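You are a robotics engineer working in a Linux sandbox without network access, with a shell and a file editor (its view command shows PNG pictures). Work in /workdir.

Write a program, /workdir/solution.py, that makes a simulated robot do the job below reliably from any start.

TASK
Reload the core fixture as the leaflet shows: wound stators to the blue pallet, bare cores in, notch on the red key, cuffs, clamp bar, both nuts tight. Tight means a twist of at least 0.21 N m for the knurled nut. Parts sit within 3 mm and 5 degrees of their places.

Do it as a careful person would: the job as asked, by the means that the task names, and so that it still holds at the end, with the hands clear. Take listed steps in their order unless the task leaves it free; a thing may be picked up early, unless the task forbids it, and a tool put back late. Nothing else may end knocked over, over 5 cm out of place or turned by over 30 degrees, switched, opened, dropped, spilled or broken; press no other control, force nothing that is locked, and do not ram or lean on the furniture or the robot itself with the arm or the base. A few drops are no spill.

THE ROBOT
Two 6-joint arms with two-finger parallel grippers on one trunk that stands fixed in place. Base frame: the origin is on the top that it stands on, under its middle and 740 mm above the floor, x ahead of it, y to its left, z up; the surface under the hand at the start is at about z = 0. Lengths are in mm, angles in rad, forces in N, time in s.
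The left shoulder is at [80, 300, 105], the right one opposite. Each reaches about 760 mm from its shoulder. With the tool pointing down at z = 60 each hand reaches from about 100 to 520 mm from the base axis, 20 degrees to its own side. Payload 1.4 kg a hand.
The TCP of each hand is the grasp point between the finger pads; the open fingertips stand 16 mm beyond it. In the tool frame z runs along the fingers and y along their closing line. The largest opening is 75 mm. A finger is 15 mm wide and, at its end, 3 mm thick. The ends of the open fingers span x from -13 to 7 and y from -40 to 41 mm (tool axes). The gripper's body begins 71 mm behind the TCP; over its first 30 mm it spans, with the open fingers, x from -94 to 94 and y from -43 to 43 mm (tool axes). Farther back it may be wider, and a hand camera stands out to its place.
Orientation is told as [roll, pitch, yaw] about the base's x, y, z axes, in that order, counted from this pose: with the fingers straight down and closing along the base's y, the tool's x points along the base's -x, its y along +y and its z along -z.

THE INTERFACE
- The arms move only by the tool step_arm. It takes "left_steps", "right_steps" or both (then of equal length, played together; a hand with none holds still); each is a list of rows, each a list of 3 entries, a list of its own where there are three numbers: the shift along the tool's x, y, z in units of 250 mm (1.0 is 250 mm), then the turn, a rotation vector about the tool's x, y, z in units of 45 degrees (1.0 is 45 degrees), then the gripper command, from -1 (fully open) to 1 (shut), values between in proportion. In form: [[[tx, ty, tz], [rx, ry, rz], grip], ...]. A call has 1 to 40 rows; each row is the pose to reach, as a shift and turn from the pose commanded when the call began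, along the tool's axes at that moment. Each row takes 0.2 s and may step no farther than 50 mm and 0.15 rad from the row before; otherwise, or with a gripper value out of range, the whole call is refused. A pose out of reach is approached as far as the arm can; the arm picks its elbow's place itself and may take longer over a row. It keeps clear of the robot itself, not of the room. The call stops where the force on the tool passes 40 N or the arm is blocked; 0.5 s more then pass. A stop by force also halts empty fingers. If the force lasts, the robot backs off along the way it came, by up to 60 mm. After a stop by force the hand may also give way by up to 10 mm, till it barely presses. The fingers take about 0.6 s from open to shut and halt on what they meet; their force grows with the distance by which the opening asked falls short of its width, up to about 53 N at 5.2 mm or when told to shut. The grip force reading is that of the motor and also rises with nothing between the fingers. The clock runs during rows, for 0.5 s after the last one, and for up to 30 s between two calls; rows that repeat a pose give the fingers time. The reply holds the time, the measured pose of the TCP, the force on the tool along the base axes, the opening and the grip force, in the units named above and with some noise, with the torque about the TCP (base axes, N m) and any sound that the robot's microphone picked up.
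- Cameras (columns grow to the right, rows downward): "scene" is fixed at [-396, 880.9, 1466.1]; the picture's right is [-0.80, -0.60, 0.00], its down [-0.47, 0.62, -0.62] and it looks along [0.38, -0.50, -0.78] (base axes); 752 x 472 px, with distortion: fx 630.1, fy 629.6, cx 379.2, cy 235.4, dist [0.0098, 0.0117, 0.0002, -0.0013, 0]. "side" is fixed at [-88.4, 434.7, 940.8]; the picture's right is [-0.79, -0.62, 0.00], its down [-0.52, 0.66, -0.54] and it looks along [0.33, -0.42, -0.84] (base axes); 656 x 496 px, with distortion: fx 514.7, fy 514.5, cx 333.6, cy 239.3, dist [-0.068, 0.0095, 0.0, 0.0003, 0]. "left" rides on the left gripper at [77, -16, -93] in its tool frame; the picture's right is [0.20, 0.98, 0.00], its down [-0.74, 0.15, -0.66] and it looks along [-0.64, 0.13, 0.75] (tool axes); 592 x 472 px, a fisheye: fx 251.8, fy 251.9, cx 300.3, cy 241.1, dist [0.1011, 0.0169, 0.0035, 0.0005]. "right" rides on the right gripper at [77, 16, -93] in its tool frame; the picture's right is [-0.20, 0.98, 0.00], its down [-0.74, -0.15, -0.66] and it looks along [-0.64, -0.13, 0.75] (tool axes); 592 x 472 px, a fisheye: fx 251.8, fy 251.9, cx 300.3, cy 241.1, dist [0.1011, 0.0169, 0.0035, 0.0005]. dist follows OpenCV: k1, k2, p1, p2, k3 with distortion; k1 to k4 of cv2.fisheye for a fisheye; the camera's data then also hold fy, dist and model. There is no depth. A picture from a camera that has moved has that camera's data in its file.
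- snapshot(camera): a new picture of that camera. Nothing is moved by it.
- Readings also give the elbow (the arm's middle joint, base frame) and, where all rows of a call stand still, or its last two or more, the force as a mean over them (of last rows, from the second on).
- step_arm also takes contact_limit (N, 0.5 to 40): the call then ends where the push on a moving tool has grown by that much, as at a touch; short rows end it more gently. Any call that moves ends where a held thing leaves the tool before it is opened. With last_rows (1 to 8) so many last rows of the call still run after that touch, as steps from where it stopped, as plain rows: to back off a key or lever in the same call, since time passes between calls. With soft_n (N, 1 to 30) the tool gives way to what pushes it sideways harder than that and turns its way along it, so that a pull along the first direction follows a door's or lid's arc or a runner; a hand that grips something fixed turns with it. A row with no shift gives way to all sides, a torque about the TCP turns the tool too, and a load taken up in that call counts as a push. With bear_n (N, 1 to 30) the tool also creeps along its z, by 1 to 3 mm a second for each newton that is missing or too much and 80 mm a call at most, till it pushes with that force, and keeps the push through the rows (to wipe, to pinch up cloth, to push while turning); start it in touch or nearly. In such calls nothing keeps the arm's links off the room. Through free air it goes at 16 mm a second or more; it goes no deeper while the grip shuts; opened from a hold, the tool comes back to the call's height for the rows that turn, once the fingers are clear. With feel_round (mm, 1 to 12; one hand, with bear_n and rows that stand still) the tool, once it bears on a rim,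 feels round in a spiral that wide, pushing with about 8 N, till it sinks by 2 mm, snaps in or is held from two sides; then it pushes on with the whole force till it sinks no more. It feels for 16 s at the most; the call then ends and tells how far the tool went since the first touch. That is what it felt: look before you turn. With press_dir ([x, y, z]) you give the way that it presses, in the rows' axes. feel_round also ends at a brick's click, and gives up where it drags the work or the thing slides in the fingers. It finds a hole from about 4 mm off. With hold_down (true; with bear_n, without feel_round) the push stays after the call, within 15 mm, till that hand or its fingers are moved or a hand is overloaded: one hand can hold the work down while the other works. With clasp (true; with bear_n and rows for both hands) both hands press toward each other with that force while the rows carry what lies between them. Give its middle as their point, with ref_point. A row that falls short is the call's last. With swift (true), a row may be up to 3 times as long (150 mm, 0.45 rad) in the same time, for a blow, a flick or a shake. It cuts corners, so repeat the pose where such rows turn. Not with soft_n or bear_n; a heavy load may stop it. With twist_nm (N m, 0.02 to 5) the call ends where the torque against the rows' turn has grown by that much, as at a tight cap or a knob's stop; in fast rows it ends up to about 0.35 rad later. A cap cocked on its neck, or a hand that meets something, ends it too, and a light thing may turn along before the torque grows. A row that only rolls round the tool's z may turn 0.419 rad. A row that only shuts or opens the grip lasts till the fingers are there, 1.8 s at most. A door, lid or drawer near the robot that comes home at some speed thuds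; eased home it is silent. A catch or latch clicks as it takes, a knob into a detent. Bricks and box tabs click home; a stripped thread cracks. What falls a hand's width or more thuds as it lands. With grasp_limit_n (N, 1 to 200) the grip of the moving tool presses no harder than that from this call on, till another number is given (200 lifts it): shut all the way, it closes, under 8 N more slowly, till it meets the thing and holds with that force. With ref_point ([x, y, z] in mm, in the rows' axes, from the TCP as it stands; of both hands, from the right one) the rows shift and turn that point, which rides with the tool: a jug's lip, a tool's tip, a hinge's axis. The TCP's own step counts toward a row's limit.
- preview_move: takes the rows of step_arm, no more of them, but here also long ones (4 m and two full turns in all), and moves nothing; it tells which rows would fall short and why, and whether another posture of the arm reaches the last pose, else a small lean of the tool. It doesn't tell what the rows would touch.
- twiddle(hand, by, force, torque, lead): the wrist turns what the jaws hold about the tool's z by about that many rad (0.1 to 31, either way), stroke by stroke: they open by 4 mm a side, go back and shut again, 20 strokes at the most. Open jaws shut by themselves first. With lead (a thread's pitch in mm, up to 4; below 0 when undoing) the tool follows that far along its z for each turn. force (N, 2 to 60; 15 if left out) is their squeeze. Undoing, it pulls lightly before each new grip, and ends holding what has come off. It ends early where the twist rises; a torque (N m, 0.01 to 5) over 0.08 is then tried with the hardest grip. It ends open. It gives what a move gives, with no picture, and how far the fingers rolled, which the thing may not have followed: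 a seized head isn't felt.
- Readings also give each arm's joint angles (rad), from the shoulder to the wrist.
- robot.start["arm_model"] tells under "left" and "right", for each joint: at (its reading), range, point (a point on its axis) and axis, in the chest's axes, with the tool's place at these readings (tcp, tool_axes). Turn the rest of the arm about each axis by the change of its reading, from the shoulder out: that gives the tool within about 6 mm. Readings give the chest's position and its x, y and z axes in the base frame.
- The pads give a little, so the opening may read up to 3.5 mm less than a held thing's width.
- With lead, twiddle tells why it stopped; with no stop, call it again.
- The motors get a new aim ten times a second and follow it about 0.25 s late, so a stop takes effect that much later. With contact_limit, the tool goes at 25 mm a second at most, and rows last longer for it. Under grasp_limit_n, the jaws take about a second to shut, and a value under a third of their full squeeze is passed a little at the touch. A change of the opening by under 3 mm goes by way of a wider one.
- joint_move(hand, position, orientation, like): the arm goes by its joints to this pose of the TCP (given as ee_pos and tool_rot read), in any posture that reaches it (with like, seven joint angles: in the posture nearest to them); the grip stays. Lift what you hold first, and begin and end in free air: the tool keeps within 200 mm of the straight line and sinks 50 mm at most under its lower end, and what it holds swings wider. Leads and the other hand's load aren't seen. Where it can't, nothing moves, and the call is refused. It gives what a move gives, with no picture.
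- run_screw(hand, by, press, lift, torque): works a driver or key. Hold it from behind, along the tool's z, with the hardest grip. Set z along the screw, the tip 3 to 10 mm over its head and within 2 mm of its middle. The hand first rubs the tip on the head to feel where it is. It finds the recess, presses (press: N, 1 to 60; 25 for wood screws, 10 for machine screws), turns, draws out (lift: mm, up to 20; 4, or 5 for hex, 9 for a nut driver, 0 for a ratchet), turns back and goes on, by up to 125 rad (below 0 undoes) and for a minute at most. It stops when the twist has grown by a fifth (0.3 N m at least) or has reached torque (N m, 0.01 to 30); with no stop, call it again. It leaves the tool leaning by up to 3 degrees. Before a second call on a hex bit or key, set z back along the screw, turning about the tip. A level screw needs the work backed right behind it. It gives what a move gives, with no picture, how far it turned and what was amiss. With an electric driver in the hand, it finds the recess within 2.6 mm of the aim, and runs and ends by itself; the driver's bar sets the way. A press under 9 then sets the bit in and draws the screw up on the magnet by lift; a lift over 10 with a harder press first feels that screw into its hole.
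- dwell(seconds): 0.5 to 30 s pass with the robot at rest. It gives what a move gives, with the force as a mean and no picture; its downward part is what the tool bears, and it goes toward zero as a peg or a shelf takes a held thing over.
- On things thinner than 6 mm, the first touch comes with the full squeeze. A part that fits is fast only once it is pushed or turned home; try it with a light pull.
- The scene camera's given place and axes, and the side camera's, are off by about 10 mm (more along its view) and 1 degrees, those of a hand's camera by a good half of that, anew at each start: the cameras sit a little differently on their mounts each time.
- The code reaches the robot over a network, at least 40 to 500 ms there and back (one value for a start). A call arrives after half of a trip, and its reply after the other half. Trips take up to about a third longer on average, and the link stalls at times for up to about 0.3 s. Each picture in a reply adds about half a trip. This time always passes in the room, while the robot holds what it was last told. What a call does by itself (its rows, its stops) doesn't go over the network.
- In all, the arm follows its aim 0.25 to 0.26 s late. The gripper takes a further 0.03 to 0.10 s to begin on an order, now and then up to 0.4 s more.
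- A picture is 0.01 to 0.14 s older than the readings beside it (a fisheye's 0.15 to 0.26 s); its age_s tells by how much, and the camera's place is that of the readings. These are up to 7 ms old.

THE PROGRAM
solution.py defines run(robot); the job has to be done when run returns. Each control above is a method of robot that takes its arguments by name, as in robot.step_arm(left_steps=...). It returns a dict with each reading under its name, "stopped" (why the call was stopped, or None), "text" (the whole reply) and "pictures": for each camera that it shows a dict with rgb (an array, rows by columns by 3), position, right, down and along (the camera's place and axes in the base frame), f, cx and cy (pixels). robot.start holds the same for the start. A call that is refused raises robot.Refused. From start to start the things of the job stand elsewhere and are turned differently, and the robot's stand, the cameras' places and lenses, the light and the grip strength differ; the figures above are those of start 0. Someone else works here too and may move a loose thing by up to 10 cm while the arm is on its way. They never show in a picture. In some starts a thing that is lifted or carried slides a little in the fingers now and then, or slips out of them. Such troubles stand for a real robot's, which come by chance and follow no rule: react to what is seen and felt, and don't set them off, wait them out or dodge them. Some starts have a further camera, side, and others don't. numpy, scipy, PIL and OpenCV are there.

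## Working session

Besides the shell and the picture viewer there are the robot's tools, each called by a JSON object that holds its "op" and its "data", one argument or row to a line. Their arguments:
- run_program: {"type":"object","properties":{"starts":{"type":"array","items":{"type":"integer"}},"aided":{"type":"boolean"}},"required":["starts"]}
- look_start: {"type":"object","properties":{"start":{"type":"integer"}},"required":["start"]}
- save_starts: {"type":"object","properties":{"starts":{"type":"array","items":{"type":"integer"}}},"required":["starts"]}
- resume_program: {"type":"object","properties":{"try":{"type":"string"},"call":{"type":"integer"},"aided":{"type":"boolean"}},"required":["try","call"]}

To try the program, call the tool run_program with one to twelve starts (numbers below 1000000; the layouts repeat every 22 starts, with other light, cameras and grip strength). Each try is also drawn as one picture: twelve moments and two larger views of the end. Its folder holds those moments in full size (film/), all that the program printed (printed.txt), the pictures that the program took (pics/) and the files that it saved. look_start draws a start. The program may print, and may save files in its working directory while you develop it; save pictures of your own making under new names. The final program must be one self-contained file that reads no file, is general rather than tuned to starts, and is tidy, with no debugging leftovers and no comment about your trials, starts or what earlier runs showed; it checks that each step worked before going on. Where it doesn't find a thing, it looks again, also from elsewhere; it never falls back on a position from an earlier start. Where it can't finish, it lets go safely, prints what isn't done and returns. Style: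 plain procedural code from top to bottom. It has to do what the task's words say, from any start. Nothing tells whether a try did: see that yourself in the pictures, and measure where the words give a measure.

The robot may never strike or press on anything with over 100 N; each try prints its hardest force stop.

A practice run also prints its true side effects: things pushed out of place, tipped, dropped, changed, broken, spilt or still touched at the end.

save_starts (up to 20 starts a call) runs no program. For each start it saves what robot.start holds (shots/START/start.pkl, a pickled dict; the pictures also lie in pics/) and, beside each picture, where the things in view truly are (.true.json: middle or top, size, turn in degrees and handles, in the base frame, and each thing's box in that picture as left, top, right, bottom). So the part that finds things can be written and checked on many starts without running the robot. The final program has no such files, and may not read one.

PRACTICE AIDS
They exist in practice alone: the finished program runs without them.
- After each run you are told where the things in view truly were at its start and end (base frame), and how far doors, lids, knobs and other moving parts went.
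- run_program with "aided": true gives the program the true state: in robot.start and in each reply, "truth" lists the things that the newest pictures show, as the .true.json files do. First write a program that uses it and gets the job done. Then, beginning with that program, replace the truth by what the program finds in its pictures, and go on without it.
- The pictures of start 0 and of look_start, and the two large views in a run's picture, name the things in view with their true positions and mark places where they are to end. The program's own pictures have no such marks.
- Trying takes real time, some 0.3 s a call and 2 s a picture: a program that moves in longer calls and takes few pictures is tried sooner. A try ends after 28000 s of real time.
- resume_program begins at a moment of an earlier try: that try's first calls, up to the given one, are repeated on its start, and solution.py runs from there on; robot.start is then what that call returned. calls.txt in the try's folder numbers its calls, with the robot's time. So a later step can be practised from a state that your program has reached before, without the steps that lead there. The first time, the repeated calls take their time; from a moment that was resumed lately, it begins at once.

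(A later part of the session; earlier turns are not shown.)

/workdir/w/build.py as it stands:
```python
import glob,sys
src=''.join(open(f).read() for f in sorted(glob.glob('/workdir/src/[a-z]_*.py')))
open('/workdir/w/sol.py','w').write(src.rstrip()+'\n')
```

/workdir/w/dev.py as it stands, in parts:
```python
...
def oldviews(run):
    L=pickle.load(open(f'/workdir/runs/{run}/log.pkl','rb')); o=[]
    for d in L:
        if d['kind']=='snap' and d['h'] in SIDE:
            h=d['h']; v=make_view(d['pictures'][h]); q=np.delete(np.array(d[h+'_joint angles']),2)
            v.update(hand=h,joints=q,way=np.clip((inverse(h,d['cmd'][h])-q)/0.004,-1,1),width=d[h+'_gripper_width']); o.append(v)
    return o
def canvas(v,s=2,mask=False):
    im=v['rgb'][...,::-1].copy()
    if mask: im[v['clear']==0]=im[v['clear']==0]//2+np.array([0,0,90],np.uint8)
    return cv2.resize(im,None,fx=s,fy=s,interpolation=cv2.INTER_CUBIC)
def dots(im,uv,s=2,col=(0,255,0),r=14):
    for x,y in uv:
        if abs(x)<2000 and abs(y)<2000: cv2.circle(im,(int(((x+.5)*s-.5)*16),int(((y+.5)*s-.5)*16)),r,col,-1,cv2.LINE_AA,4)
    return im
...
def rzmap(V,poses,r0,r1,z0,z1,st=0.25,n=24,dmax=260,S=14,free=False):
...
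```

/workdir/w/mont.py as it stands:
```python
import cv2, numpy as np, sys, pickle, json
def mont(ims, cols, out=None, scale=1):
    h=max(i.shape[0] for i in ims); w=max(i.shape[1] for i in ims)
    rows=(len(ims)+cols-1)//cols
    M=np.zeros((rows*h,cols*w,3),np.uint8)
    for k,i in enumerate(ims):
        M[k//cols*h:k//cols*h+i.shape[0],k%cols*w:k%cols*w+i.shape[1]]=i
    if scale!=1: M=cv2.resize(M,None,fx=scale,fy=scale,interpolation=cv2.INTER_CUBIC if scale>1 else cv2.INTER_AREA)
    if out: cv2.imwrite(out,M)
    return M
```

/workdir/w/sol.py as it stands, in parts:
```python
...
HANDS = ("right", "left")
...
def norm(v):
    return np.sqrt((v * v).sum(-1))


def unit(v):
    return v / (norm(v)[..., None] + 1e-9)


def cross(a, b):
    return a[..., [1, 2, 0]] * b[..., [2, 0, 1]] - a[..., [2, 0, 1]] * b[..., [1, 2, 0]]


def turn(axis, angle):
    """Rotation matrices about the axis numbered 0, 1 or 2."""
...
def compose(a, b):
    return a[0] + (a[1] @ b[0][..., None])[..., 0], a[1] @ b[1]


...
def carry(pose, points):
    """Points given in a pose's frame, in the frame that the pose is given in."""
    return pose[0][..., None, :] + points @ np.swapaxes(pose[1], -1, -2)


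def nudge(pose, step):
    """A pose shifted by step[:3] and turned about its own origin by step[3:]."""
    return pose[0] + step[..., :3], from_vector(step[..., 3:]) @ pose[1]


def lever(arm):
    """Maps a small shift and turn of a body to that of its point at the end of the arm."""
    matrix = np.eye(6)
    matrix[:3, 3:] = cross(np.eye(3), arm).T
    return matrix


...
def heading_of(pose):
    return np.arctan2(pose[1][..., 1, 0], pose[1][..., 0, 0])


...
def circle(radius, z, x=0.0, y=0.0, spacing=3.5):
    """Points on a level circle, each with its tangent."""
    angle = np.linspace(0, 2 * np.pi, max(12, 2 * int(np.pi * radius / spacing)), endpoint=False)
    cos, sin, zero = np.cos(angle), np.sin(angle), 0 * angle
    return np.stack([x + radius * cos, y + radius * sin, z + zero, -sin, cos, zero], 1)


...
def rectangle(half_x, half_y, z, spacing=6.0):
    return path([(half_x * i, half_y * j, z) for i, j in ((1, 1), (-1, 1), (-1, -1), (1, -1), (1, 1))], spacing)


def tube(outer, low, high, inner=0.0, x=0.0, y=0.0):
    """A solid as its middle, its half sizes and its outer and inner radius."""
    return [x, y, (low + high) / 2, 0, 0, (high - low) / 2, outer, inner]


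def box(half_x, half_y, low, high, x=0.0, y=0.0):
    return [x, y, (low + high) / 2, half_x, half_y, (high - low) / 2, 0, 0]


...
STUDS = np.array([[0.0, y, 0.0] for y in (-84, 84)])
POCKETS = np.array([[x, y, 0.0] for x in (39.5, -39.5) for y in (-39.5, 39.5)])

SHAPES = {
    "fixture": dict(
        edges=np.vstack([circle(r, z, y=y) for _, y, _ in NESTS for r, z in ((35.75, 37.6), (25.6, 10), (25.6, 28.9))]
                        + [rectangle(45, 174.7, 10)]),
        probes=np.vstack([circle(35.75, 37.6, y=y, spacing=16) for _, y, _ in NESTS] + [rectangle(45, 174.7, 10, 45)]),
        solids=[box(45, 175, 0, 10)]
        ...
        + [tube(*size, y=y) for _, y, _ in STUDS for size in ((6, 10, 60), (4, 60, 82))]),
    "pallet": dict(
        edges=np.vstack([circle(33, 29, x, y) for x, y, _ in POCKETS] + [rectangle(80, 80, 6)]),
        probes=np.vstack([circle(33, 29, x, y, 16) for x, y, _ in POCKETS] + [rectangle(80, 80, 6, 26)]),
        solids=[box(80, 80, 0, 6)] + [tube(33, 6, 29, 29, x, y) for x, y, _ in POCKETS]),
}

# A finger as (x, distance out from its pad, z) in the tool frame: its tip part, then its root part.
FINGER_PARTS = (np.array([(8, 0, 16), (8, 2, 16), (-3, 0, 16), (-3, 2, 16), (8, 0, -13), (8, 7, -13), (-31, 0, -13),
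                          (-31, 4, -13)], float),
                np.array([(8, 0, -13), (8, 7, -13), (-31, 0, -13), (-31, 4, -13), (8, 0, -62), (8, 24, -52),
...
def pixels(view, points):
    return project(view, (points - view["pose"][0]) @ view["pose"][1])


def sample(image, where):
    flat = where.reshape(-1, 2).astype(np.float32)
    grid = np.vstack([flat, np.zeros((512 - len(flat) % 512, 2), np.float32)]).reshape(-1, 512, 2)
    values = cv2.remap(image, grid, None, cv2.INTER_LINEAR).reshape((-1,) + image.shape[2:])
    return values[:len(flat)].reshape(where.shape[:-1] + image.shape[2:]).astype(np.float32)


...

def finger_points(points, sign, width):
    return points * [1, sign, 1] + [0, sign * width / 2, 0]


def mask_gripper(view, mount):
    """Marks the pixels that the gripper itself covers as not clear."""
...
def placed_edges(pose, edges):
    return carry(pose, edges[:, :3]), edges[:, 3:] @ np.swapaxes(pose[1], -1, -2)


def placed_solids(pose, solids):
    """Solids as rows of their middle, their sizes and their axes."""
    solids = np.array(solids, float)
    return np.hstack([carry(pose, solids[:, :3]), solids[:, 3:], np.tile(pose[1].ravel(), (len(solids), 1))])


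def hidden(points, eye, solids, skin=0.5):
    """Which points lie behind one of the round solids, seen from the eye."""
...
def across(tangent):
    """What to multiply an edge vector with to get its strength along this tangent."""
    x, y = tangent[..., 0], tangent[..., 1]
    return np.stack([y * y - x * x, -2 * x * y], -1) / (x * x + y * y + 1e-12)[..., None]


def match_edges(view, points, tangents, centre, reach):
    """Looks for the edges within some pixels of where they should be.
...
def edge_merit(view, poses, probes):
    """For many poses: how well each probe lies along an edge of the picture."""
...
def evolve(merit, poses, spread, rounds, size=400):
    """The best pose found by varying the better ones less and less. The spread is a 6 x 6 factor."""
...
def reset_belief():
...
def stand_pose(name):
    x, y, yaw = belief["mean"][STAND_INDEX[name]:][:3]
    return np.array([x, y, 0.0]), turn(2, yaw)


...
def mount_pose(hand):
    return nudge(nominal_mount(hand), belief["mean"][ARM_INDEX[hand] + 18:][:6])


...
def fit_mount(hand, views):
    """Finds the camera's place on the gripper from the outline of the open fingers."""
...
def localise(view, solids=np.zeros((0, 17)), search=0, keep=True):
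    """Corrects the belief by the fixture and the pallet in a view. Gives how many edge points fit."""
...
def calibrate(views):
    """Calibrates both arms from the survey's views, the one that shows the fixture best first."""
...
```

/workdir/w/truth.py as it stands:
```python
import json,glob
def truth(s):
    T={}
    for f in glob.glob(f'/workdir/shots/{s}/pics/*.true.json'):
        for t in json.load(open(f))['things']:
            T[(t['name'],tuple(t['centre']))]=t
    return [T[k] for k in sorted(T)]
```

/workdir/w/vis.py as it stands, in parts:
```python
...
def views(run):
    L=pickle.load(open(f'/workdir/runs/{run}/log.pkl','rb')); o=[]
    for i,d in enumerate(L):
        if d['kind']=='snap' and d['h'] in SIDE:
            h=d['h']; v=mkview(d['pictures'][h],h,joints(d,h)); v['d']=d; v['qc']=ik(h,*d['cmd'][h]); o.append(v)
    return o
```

View /workdir/w/a.png

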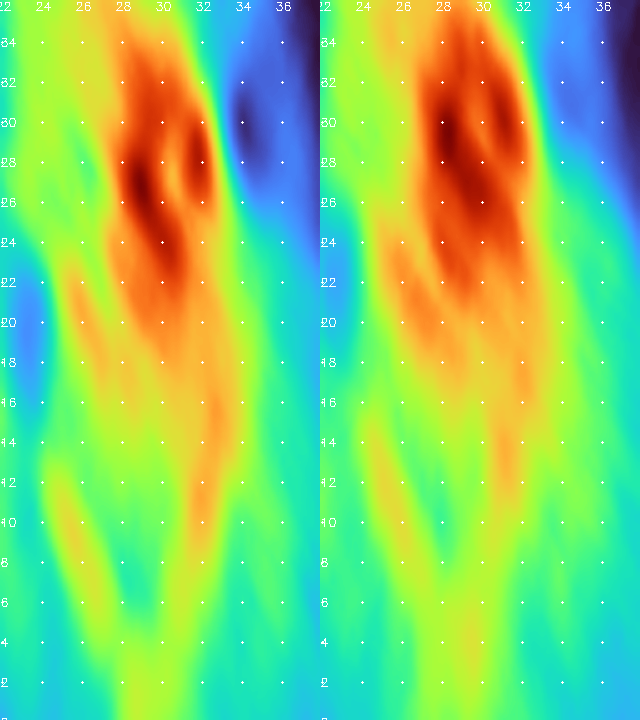

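View /workdir/w/b.png

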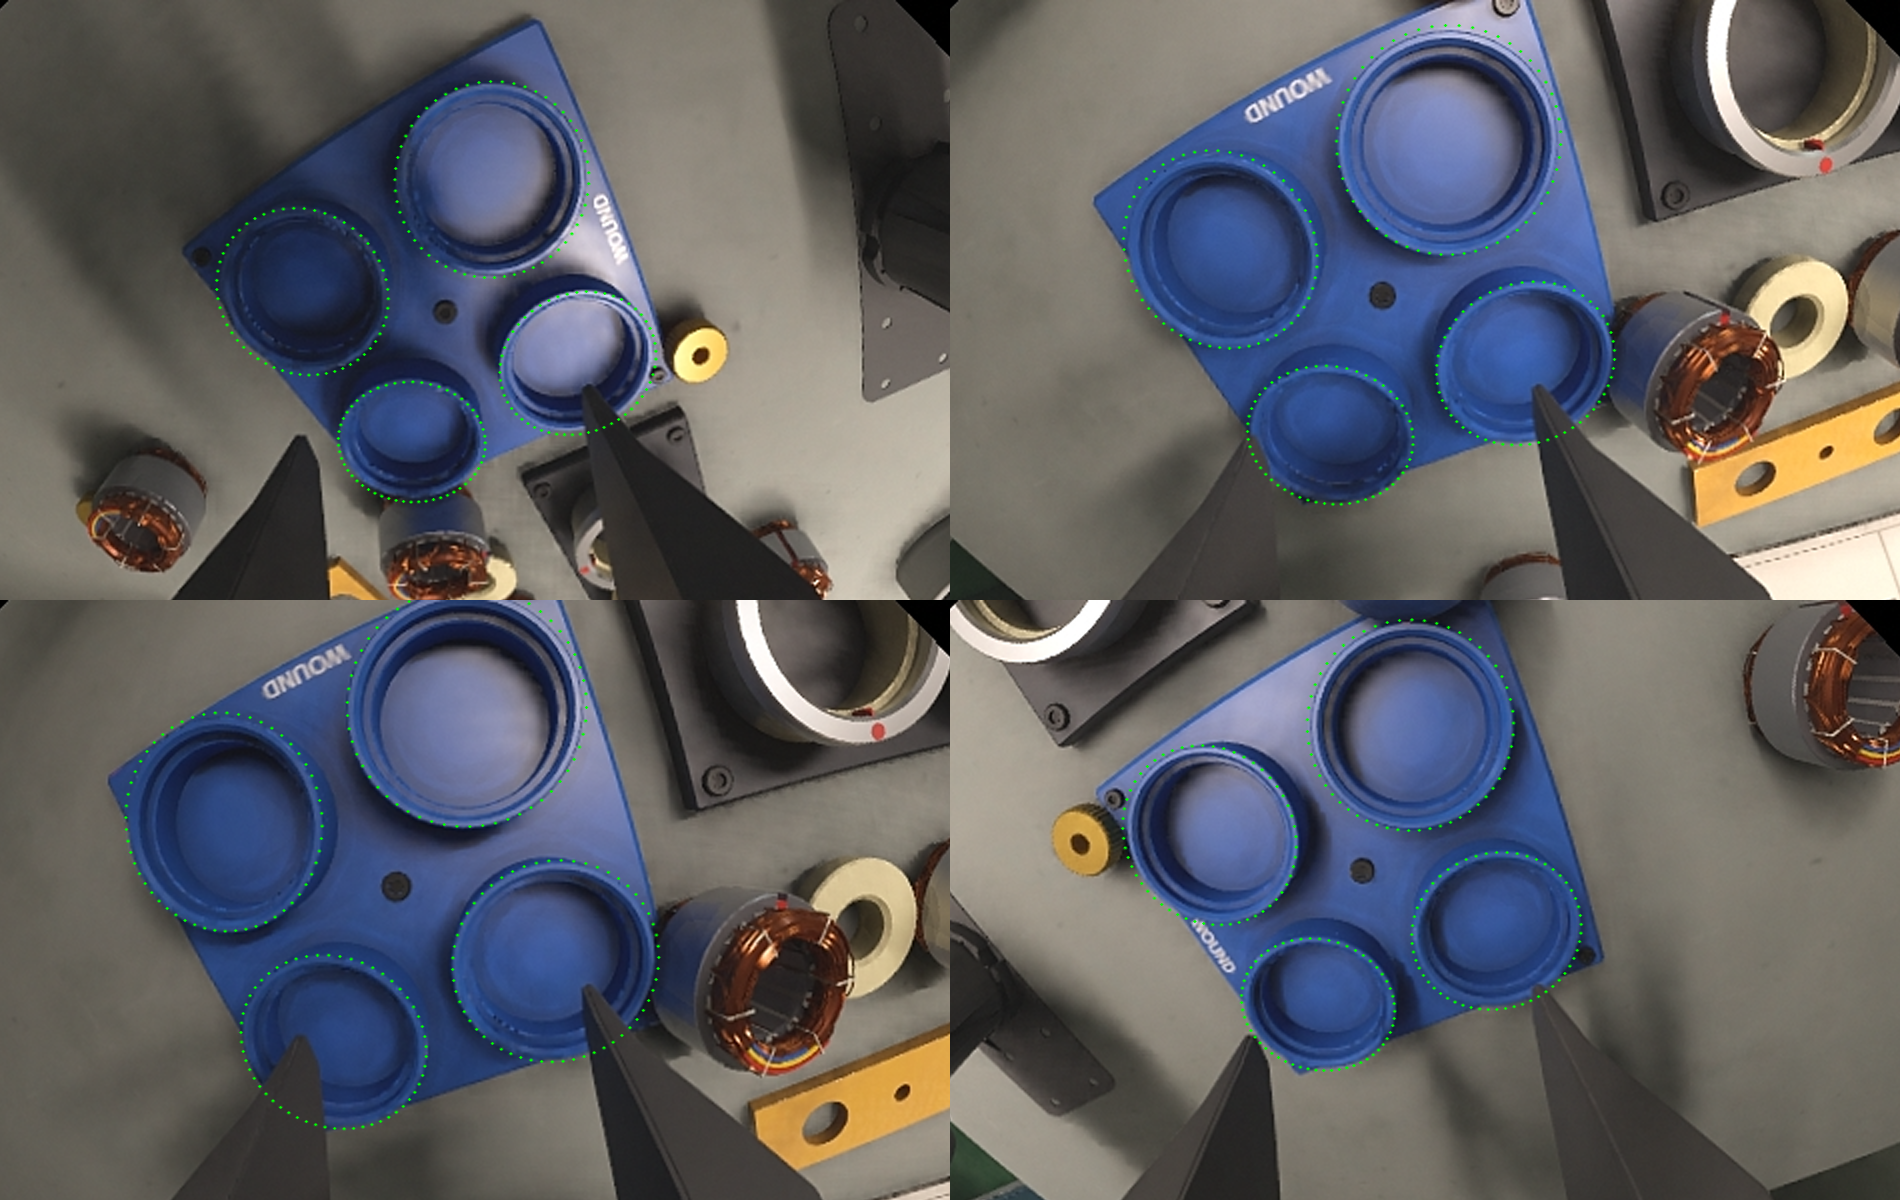

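```bash
cd /workdir/w; cat >> dev.py <<'EOF'
def bundle(sets,model,g0,sched=(3,3,2,2,1.5,1.5,1,1,1),vs=(1.5,0.005),anchor=True,dmax=330):
    """sets: list of dict(V, pose, F, free); model(g)->(edges, solids). Fits g, poses, views."""
    names=list(g0); g=np.array([g0[k] for k in names],float); G0=g.copy(); n=len(g)
    for reach in sched:
        E,S=model(dict(zip(names,g))); dE=[(model(dict(zip(names,g+e*1e-3)))[0][:,:3]-E[:,:3])/1e-3 for e in np.eye(n)]; dE=np.array(dE)
        N=n+6*len(sets); H=np.eye(N)*0.02; b=np.zeros(N); b[:n]=0.02*(G0-g); keep=[]; hit=np.zeros(len(E)); cnt=np.zeros(len(E))
        for i,s in enumerate(sets):
            pose=s['pose']; idx=np.r_[np.arange(n),n+6*i+np.arange(6)]
            for j in range(6):
                if j not in s['free']: H[n+6*i+j,n+6*i+j]+=1e12
            for v in s['V']:
                if norm(v['pose'][0]-pose[0])>dmax: continue
                v.setdefault('dv',np.zeros(6)); P,T=placed_edges(pose,E); cover=placed_solids(pose,S)
                k=(sample(v['clear'],pixels(v,P))>0)&~hidden(P,v['pose'][0],cover)
                if k.sum()<10: continue
                P,T=P[k],T[k]; u=pixels(v,P); slope=(pixels(v,P[:,None]+.25*np.eye(3))-u[:,None])*4; al=(slope*T[...,None]).sum(1); nr=unit(al[:,::-1]*[1,-1])
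                st=np.arange(-int(5*reach)-1,int(5*reach)+2)*.5; e=sample(v['edge'],u[:,None]+st[:,None]*nr[:,None])/64; sg=np.maximum(2*(e*across(al)[:,None]).sum(-1)-norm(e),0)
                a,c,d=sg[:,:-2],sg[:,1:-1],sg[:,2:]; me=(c>=a)*(c>d)*c/(c+5)*np.exp(-.5*(st[1:-1]/reach)**2); be=np.arange(len(P)),me.argmax(1); a,c,d=a[be],c[be],d[be]
                tr=(me[be]>0)*c**2/(c**2+9); off=np.where(tr>0,st[1:-1][be[1]]+.25*(a-d)/np.minimum(a-2*c+d,-1e-6),0); w=tr/(1+(2*off/reach)**2)/reach**2
                hit[k]+=tr*np.exp(-off**2/2); cnt[k]+=1
                gain=(slope*nr[:,None]).sum(-1); Jo=np.hstack([gain,cross(P-pose[0],gain)]); Jg=((dE[:,k]@pose[1].T)*gain).sum(-1).T; J=np.hstack([Jg,Jo]); Jc=-Jo
                pr=np.diag(1/np.array([vs[0]]*3+[vs[1]]*3)**2); Hc=(Jc.T*w)@Jc+pr; bc=(Jc.T*w)@off-pr@v['dv']
                if anchor and s.get('F') is not None:
                    Pf,Tf=placed_edges(s['F'],SHAPES['fixture']['edges']); kf=~hidden(Pf,v['pose'][0],placed_solids(s['F'],SHAPES['fixture']['solids'])); a1,b1,_,_=match_edges(v,Pf[kf],Tf[kf],pose[0],min(reach,1.5)); Hc=Hc+a1; bc=bc-b1
                C=(Jc.T*w)@J; H[np.ix_(idx,idx)]+=(J.T*w)@J-C.T@np.linalg.solve(Hc,C); b[idx]+=(J.T*w)@off-C.T@np.linalg.solve(Hc,bc); keep.append((v,Hc,bc,C,idx,pose[0]))
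        x=np.linalg.solve(H,b); g=g+x[:n]
        for i,s in enumerate(sets): s['pose']=nudge(s['pose'],x[n+6*i:n+6*i+6])
        for v,Hc,bc,C,idx,c in keep:
            d=np.linalg.solve(Hc,bc-C@x[idx]); v['dv']=v['dv']+d; v['pose']=nudge(v['pose'],lever(v['pose'][0]-c)@d)
    sd=np.sqrt(np.diag(np.linalg.inv(H)))[:n]
    print(' '.join('%s=%.2f(%.2f)'%(k,a,b_) for k,a,b_ in zip(names,g,sd)),'hit %.2f'%(hit.sum()/cnt.sum()))
    return dict(zip(names,g)),hit,cnt
def circ(r,z,x=0,y=0,n=48):
    a=np.arange(n)*2*np.pi/n; return np.stack([x+r*np.cos(a),y+r*np.sin(a),z+0*a,-np.sin(a),np.cos(a),0*a],1)
def seg(a,b,n):
    a,b=np.array(a,float),np.array(b,float); t=(np.arange(n)+.5)[:,None]/n; return np.hstack([a+(b-a)*t,np.tile(unit(b-a),(n,1))])
def rect(a,b,z,n=24,m=24): return np.vstack([seg([a,b,z],[-a,b,z],n),seg([-a,b,z],[-a,-b,z],m),seg([-a,-b,z],[a,-b,z],n),seg([a,-b,z],[a,b,z],m)])
EOF
cat > t6.py <<'EOF'
from dev import *
sets=[]
for run in ('010_start0','010_start22'):
    V=oldviews(run); reset_belief(); h='right'; fit_mount(h,V)
    for v in V: mask_gripper(v,mount_pose(h))
    localise(V[3],search=12000)
    for v in V[:7]: localise(v,search=1000)
    for v in V: localise(v)
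    F=stand_pose('fixture'); c=carry(F,np.array([[34.5,-275,0]]))[0]
    sets.append(dict(V=V,pose=(c,F[1]),F=F,free=(0,1,5)))
def model(g):
    C=[(i*g['p'],j*g['p']) for i in(-1,1) for j in(-1,1)]
    return np.vstack([circ(g[r],g[z],x,y) for r,z in (('r1','z1'),('r2','z2'),('r3','z3'),('r4','z4'),('r5','z5')) for x,y in C]+[rect(g['a'],g['b'],g['zp'],48,48)]),[t for x,y in C for t in (tube(g['r1'],6,g['z1'],g['r2'],x,y),tube(30,g['z4'],g['z3'],g['r3'],x,y))]
g,_,_=bundle(sets,lambda g:(rect(g['a'],g['b'],g['zp'],48,48),[tube(33,6,28,0,i*39,j*39) for i in(-1,1) for j in(-1,1)]),dict(a=78,b=78,zp=5),sched=(6,5,4,3,2,2,1))
g,hit,cnt=bundle(sets,model,dict(p=39,r1=32,z1=28,r2=29,z2=27,r3=26,z3=20,r4=26,z4=6,r5=32.5,z5=6,**g))
print(hit.reshape(6,-1).sum(1)/cnt.reshape(6,-1).sum(1),[(s['pose'][0],heading_of(s['pose'])) for s in sets])
E,S=model(g); ims=[]
for s,k in ((0,7),(0,9),(1,11),(1,14)):
    v=sets[s]['V'][k]; P,_=placed_edges(sets[s]['pose'],E); ims.append(dots(canvas(v,2),pixels(v,P[~hidden(P,v['pose'][0],placed_solids(sets[s]['pose'],S))]),r=10)[:600,150:1100])
mont(ims,2,'b.png')
mont([rzmap(s['V'],[compose(s['pose'],(np.array([i*g['p'],j*g['p'],0]),np.eye(3))) for i in(-1,1) for j in(-1,1)],22,38,0,36,S=20,n=12,dmax=230) for s in sets],2,'a.png')
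EOF
python3 t6.py
```

```text
a=79.45(0.14) b=79.21(0.14) zp=6.62(0.30) hit 0.71
p=39.04(0.05) r1=31.84(0.04) z1=27.41(0.17) r2=29.58(0.05) z2=24.58(0.19) r3=26.30(0.04) z3=19.64(0.19) r4=25.83(0.05) z4=7.65(0.22) r5=31.99(0.06) z5=7.97(0.26) a=80.09(0.11) b=80.19(0.11) zp=5.79(0.21) hit 0.65
[0.73 0.67 0.58 0.55 0.61 0.74] [(array([ 275.88, -350.36,   -0.  ]), np.float64(0.019504274051166223)), (array([ 275.87, -353.04,    0.  ]), np.float64(0.003971599414848786))]
```

View /workdir/w/a.png

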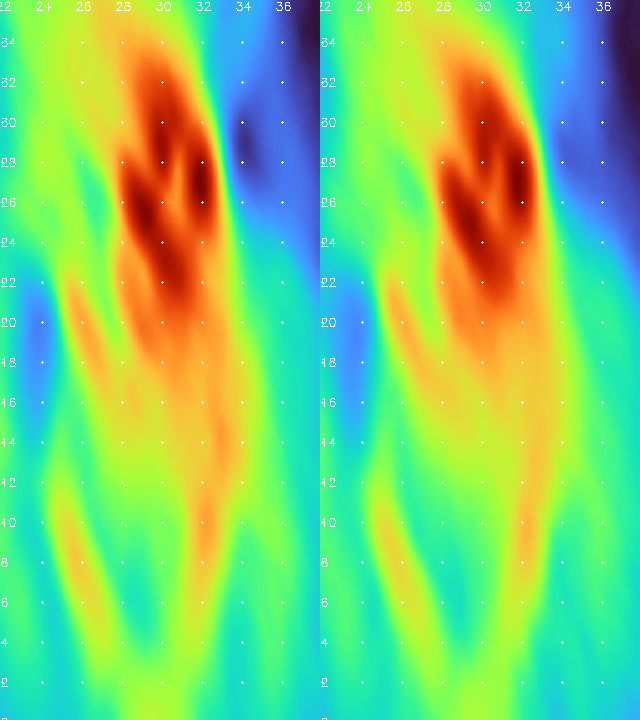

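View /workdir/w/b.png

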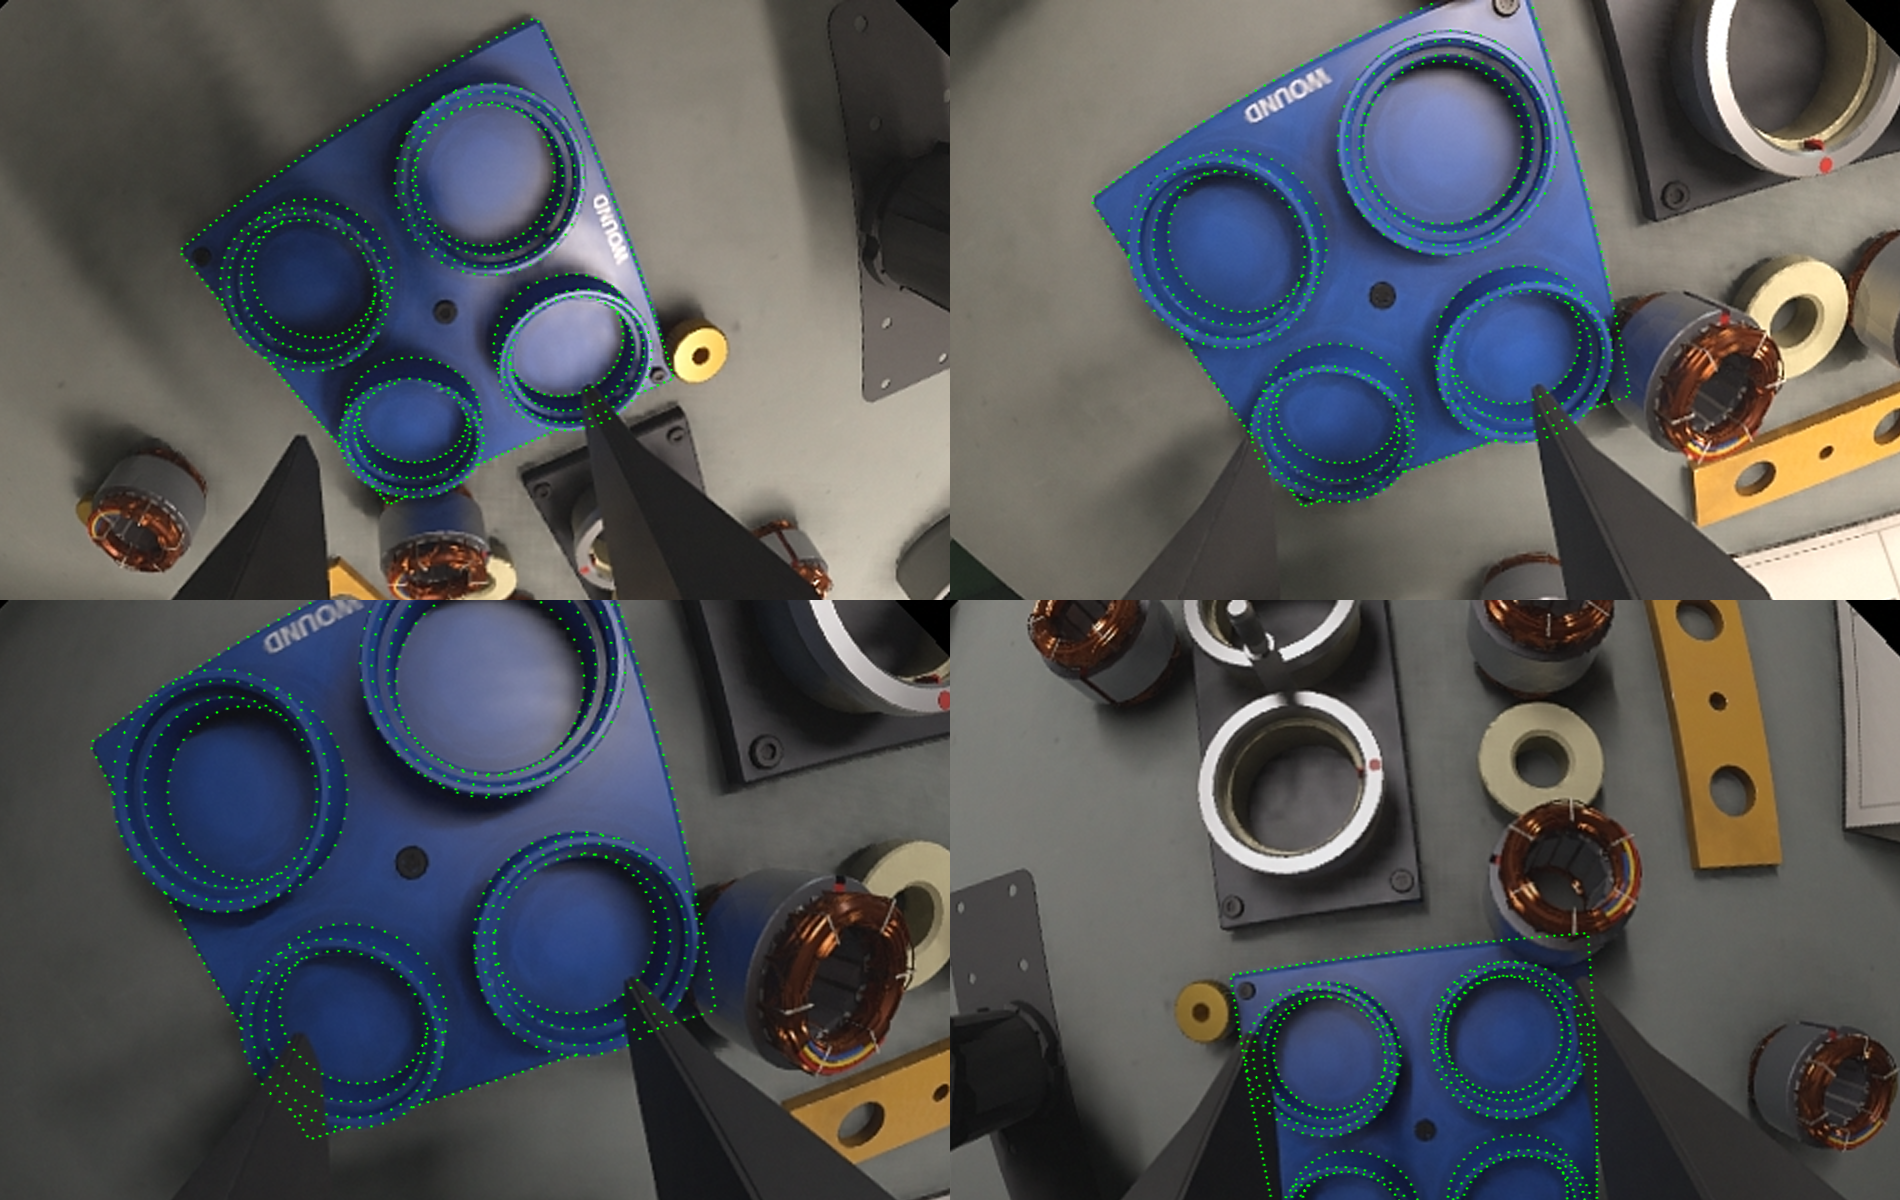

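```bash
cd /workdir
cd src; python3 - <<'EOF'
s=open('b_models.py').read()
s=s.replace("for x in (39.5, -39.5) for y in (-39.5, 39.5)","for x in (39, -39) for y in (-39, 39)")
a=s.index('    "pallet": dict('); b=s.index('}\n\n# A finger')
s=s[:a]+'''    "pallet": dict(
        edges=np.vstack([circle(r, z, x, y, 5) for x, y, _ in POCKETS for r, z in ((31.85, 27.4), (26.3, 19.6), (25.8, 7.7))]
                        + [rectangle(80.1, 80.1, 5.8)]),
        probes=np.vstack([circle(31.85, 27.4, x, y, 16) for x, y, _ in POCKETS] + [rectangle(80.1, 80.1, 5.8, 16)]),
        solids=[box(80, 80, 0, 8)]
        + [tube(*size, x, y) for x, y, _ in POCKETS for size in ((32, 8, 20, 26), (32, 20, 28, 29))]),
'''+s[b:]
open('b_models.py','w').write(s)
s=open('c_vision.py').read()
s=s.replace('''def finger_points(''','''def ramp(value, low, high):
    return np.clip((value - low) / (high - low), 0, 1)


def chroma(rgb):
    """Log ratios of red to green and of green to blue."""
    level = np.log(cv2.GaussianBlur(rgb.astype(np.float32), (0, 0), 0.8) + 8)
    return level[..., :2] - level[..., 1:]


def add_colours(view, bench):
    """Maps of how much each pixel looks like each material, judged against the bench's colour."""
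    red, yellow = np.moveaxis(chroma(view["rgb"]) - bench, -1, 0)
    level = cv2.blur(view["rgb"].max(2), (3, 3)).astype(np.float32)
    light = level / np.percentile(level[view["clear"] > 0], 60)
    maps = dict(
        blue=ramp(-yellow, 0.12, 0.25),
        copper=ramp(red, 0.1, 0.24) * ramp(yellow - 0.15 * red, -0.03, 0.03) * ramp(1.4 * red - yellow, -0.05, 0.1),
        brass=ramp(yellow, 0.24, 0.4) * ramp(0.65 * yellow - red, 0, 0.08) * ramp(red, -0.08, 0),
        cream=np.maximum(ramp(yellow - 0.5 * abs(red - 0.05), 0.05, 0.11) * ramp(-yellow, -0.36, -0.27)
                         * ramp(yellow - red, 0, 0.04) * ramp(light, 0.5, 0.8), 0.6 * ramp(level, 240, 252)),
        paper=ramp(red - 0.5 * abs(yellow - 0.02), 0.02, 0.05) * ramp(-red, -0.2, -0.14) * ramp(light, 0.6, 0.9),
        red=ramp(red - 2 * np.maximum(yellow, 0), 0.05, 0.45))
    view.update({name: (255 * values).astype(np.uint8) for name, values in maps.items()})


def finger_points(''')
open('c_vision.py','w').write(s)
EOF
cd ../w; cat >> dev.py <<'EOF'
def survey_views(run):
    V=oldviews(run); assert calibrate(V)
    for v in V: localise(v)
    for h in HANDS:
        own=[v for v in V if v['hand']==h]; bench=np.median([np.median(chroma(v['rgb'])[v['clear']>0][::9],0) for v in own],0)
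        for v in own: add_colours(v,bench)
    return V
EOF
cat > t7.py <<'EOF'
from dev import *
X,Y=np.meshgrid(np.arange(760,-60,-2.),np.arange(760,-760,-2.),indexing='ij'); ims=[]
for s in (112,118,124,129):
    V=survey_views(f'007_start{s}'); row=[]
    A=np.zeros(X.shape+(3,)); B=np.zeros(X.shape+(3,)); W=np.zeros(X.shape)+1e-3;W2=W.copy()
    for v in V:
        P=np.dstack([X,Y,X*0+10]); u=pixels(v,P); d=v['pose'][0]-P; w=sample(v['clear'],u)*(d[...,2]/norm(d))**2*(300/norm(d))**2
        A+=sample(v['rgb'],u)*w[...,None]**3; W2+=w**3; W+=w
        c=lambda n,z:sample(v[n],pixels(v,np.dstack([X,Y,X*0+z])))[...,None]/255
        B+=w[...,None]*(c('blue',10)*[0,0,255]+c('copper',40)*[255,0,0]+c('brass',12)*[255,255,0]+c('cream',16)*[0,255,0]+c('paper',0)*[100,100,100])
    ims+=[(A/W2[...,None])[...,::-1].clip(0,255).astype(np.uint8),(B/W[...,None])[...,::-1].clip(0,255).astype(np.uint8)]
mont(ims,2,'a.png')
EOF
python3 t7.py
```

```text
(no output)
```

View /workdir/w/a.png

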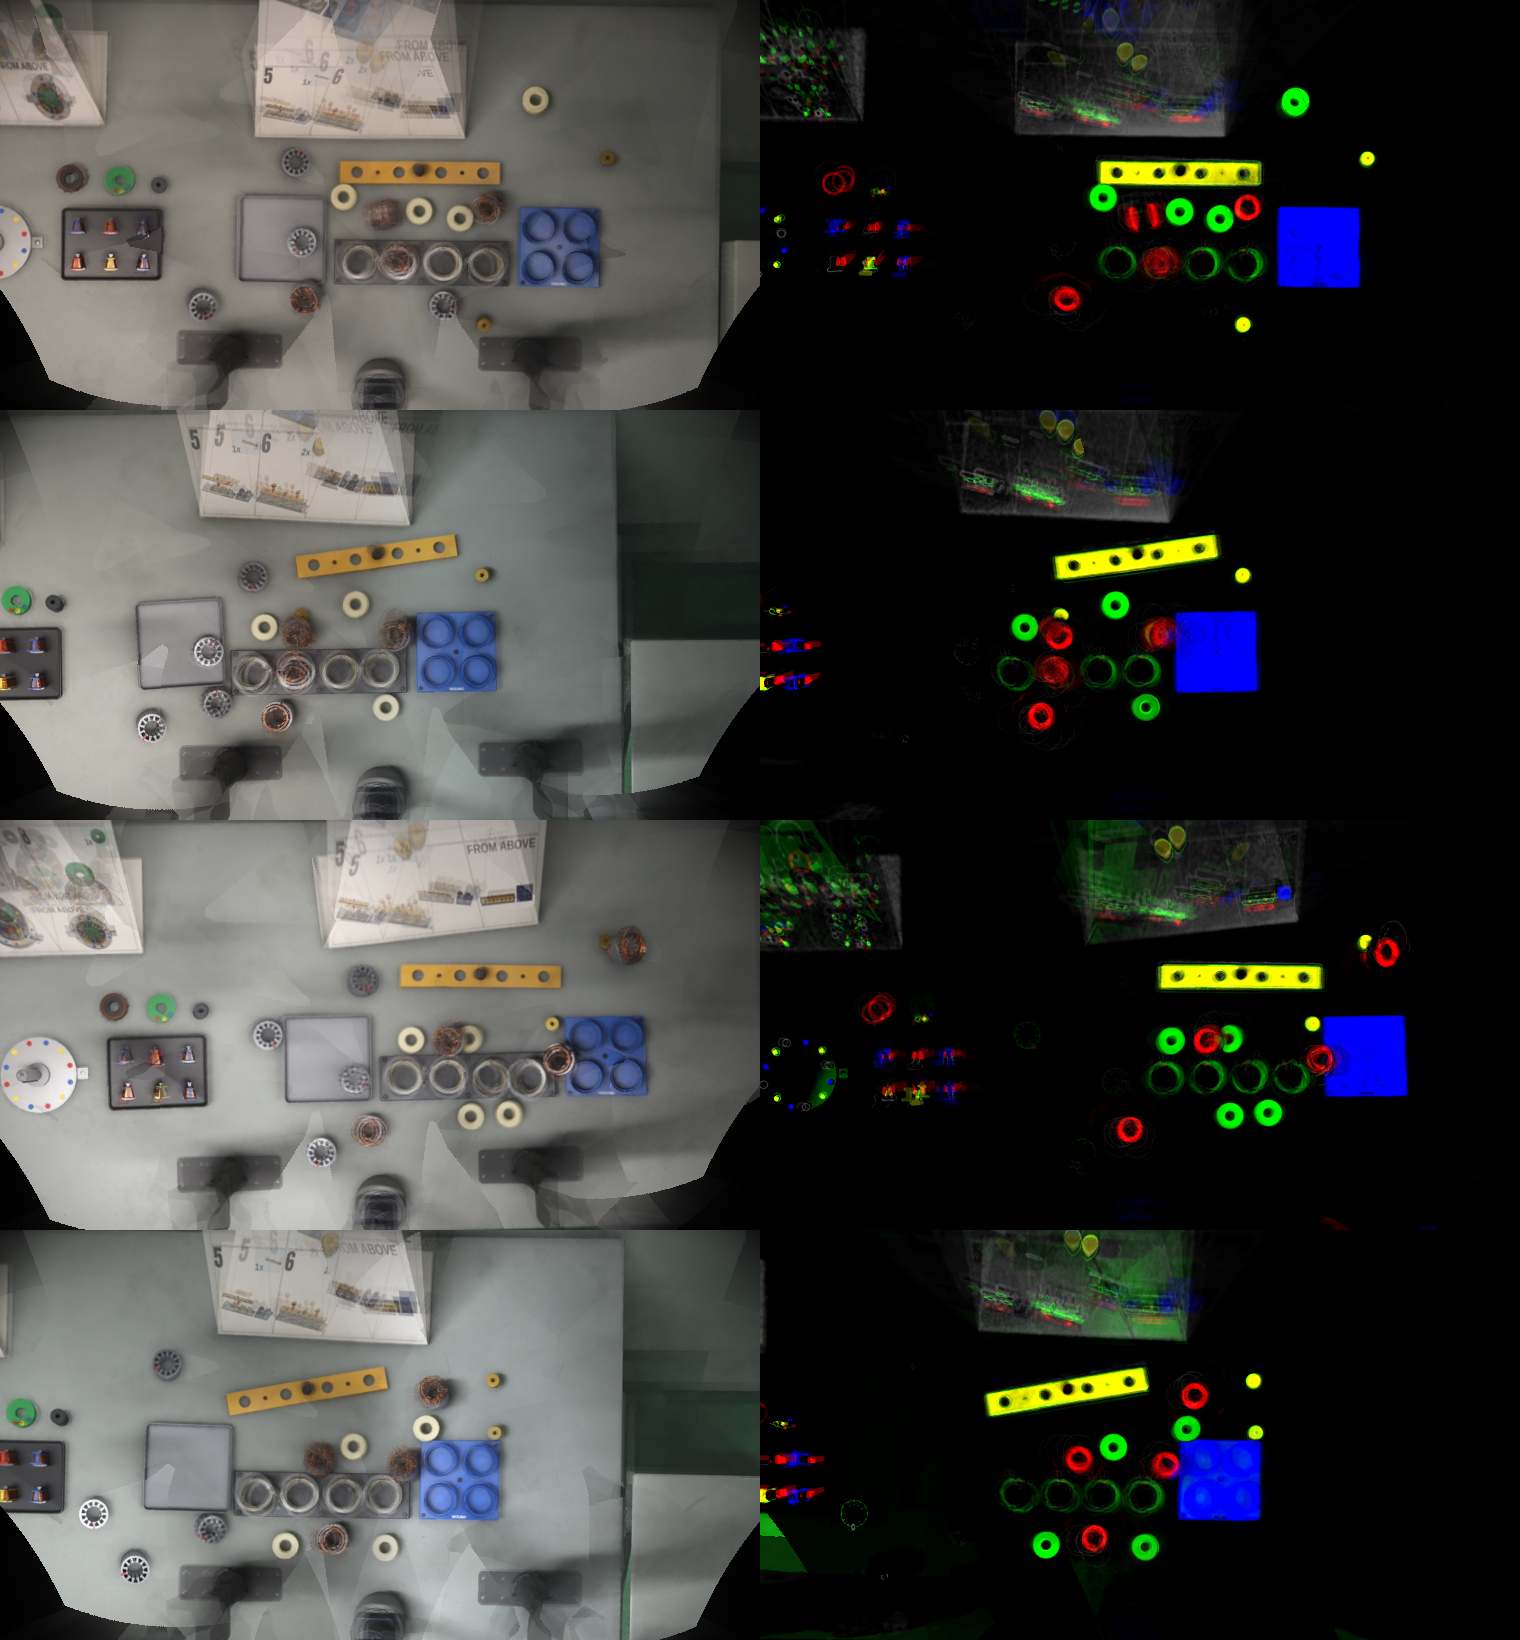

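```bash
cd /workdir/w; cat > t8.py <<'EOF'
from dev import *
sets=[]; CS=[]
for s,(x,y,a) in ((112,(487,40,0)),(118,(537,150,.04)),(124,(520,-105,-.12)),(129,(543,115,0.05))):
    V=survey_views(f'007_start{s}'); sets.append(dict(V=V,pose=(np.array([x,y,0.]),turn(2,-a)),F=None,free=(0,1,5)))
def model(g):
    up=np.array([np.sin(g['l']/100),0,np.cos(g['l']/100)]); a=np.array([0,g['w'],g['z']]); b=np.array([0,-g['w'],g['z']])
    return np.vstack([seg(a,b,60),seg(a,a+up*200,30),seg(b,b+up*200,30)]),[tube(1,0,1)]
for s in sets:
    best=[]
    for l in (15,20,25,30,35,40):
        E,_=model(dict(l=l,w=210,z=0)); r=np.random.default_rng(0); sp=np.diag([6,6,0,0,0,.03])
        p,sc=evolve(lambda P:sum(edge_merit(v,P,E[::2]).sum(1) for v in s['V'][1:6]+s['V'][10:14]),nudge(s['pose'],r.normal(size=(500,6))@sp*1.5),sp*.5,5,100); best.append((round(sc),l,p))
    print([b[:2] for b in best]); s['pose']=max(best,key=lambda b:b[0])[2]; l=max(best,key=lambda b:b[0])[1]
g,_,_=bundle(sets,model,dict(l=l,w=210,z=0),vs=(.5,.002),dmax=600); print([(s['pose'][0],heading_of(s['pose'])) for s in sets])
E,_=model(g); ims=[dots(canvas(sets[i]['V'][k],1),pixels(sets[i]['V'][k],placed_edges(sets[i]['pose'],E)[0]),1) for i,k in((0,2),(0,5),(1,12),(2,5))]
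V=sets[2]['V']
for c in ((105,114,25),(339,215,25),(244,47,29),(441,26,25)):
    v=min(V,key=lambda v:norm(v['pose'][0][:2]-c[:2])+1e3*(sample(v['clear'],pixels(v,circle(35,25,*c[:2])[:,:3])).min()==0)); X,Y=np.meshgrid(np.arange(40,-40,-.2),np.arange(40,-40,-.2),indexing='ij')
    ims.append(cv2.remap(v['rgb'][...,::-1],pixels(v,np.dstack([X,Y,0*X])+c),None,cv2.INTER_CUBIC))
mont(ims,4,'a.png',0.8)
EOF
python3 t8.py
```

```text
[(122, 15), (124, 20), (128, 25), (131, 30), (137, 35), (144, 40)]
[(107, 15), (109, 20), (111, 25), (114, 30), (117, 35), (123, 40)]
[(121, 15), (122, 20), (125, 25), (129, 30), (134, 35), (141, 40)]
[(114, 15), (116, 20), (118, 25), (121, 30), (125, 35), (129, 40)]
l=52.80(0.22) w=210.17(0.12) z=4.93(0.26) hit 0.92
[(array([487.21,  41.6 ,  -0.  ]), np.float64(-0.011436685273148572)), (array([541.98, 151.2 ,   0.  ]), np.float64(-0.046195830914258725)), (array([ 531.49, -106.11,   -0.  ]), np.float64(0.11349703576258052)), (array([544.8 , 115.88,   0.  ]), np.float64(-0.05065308963544588))]
```

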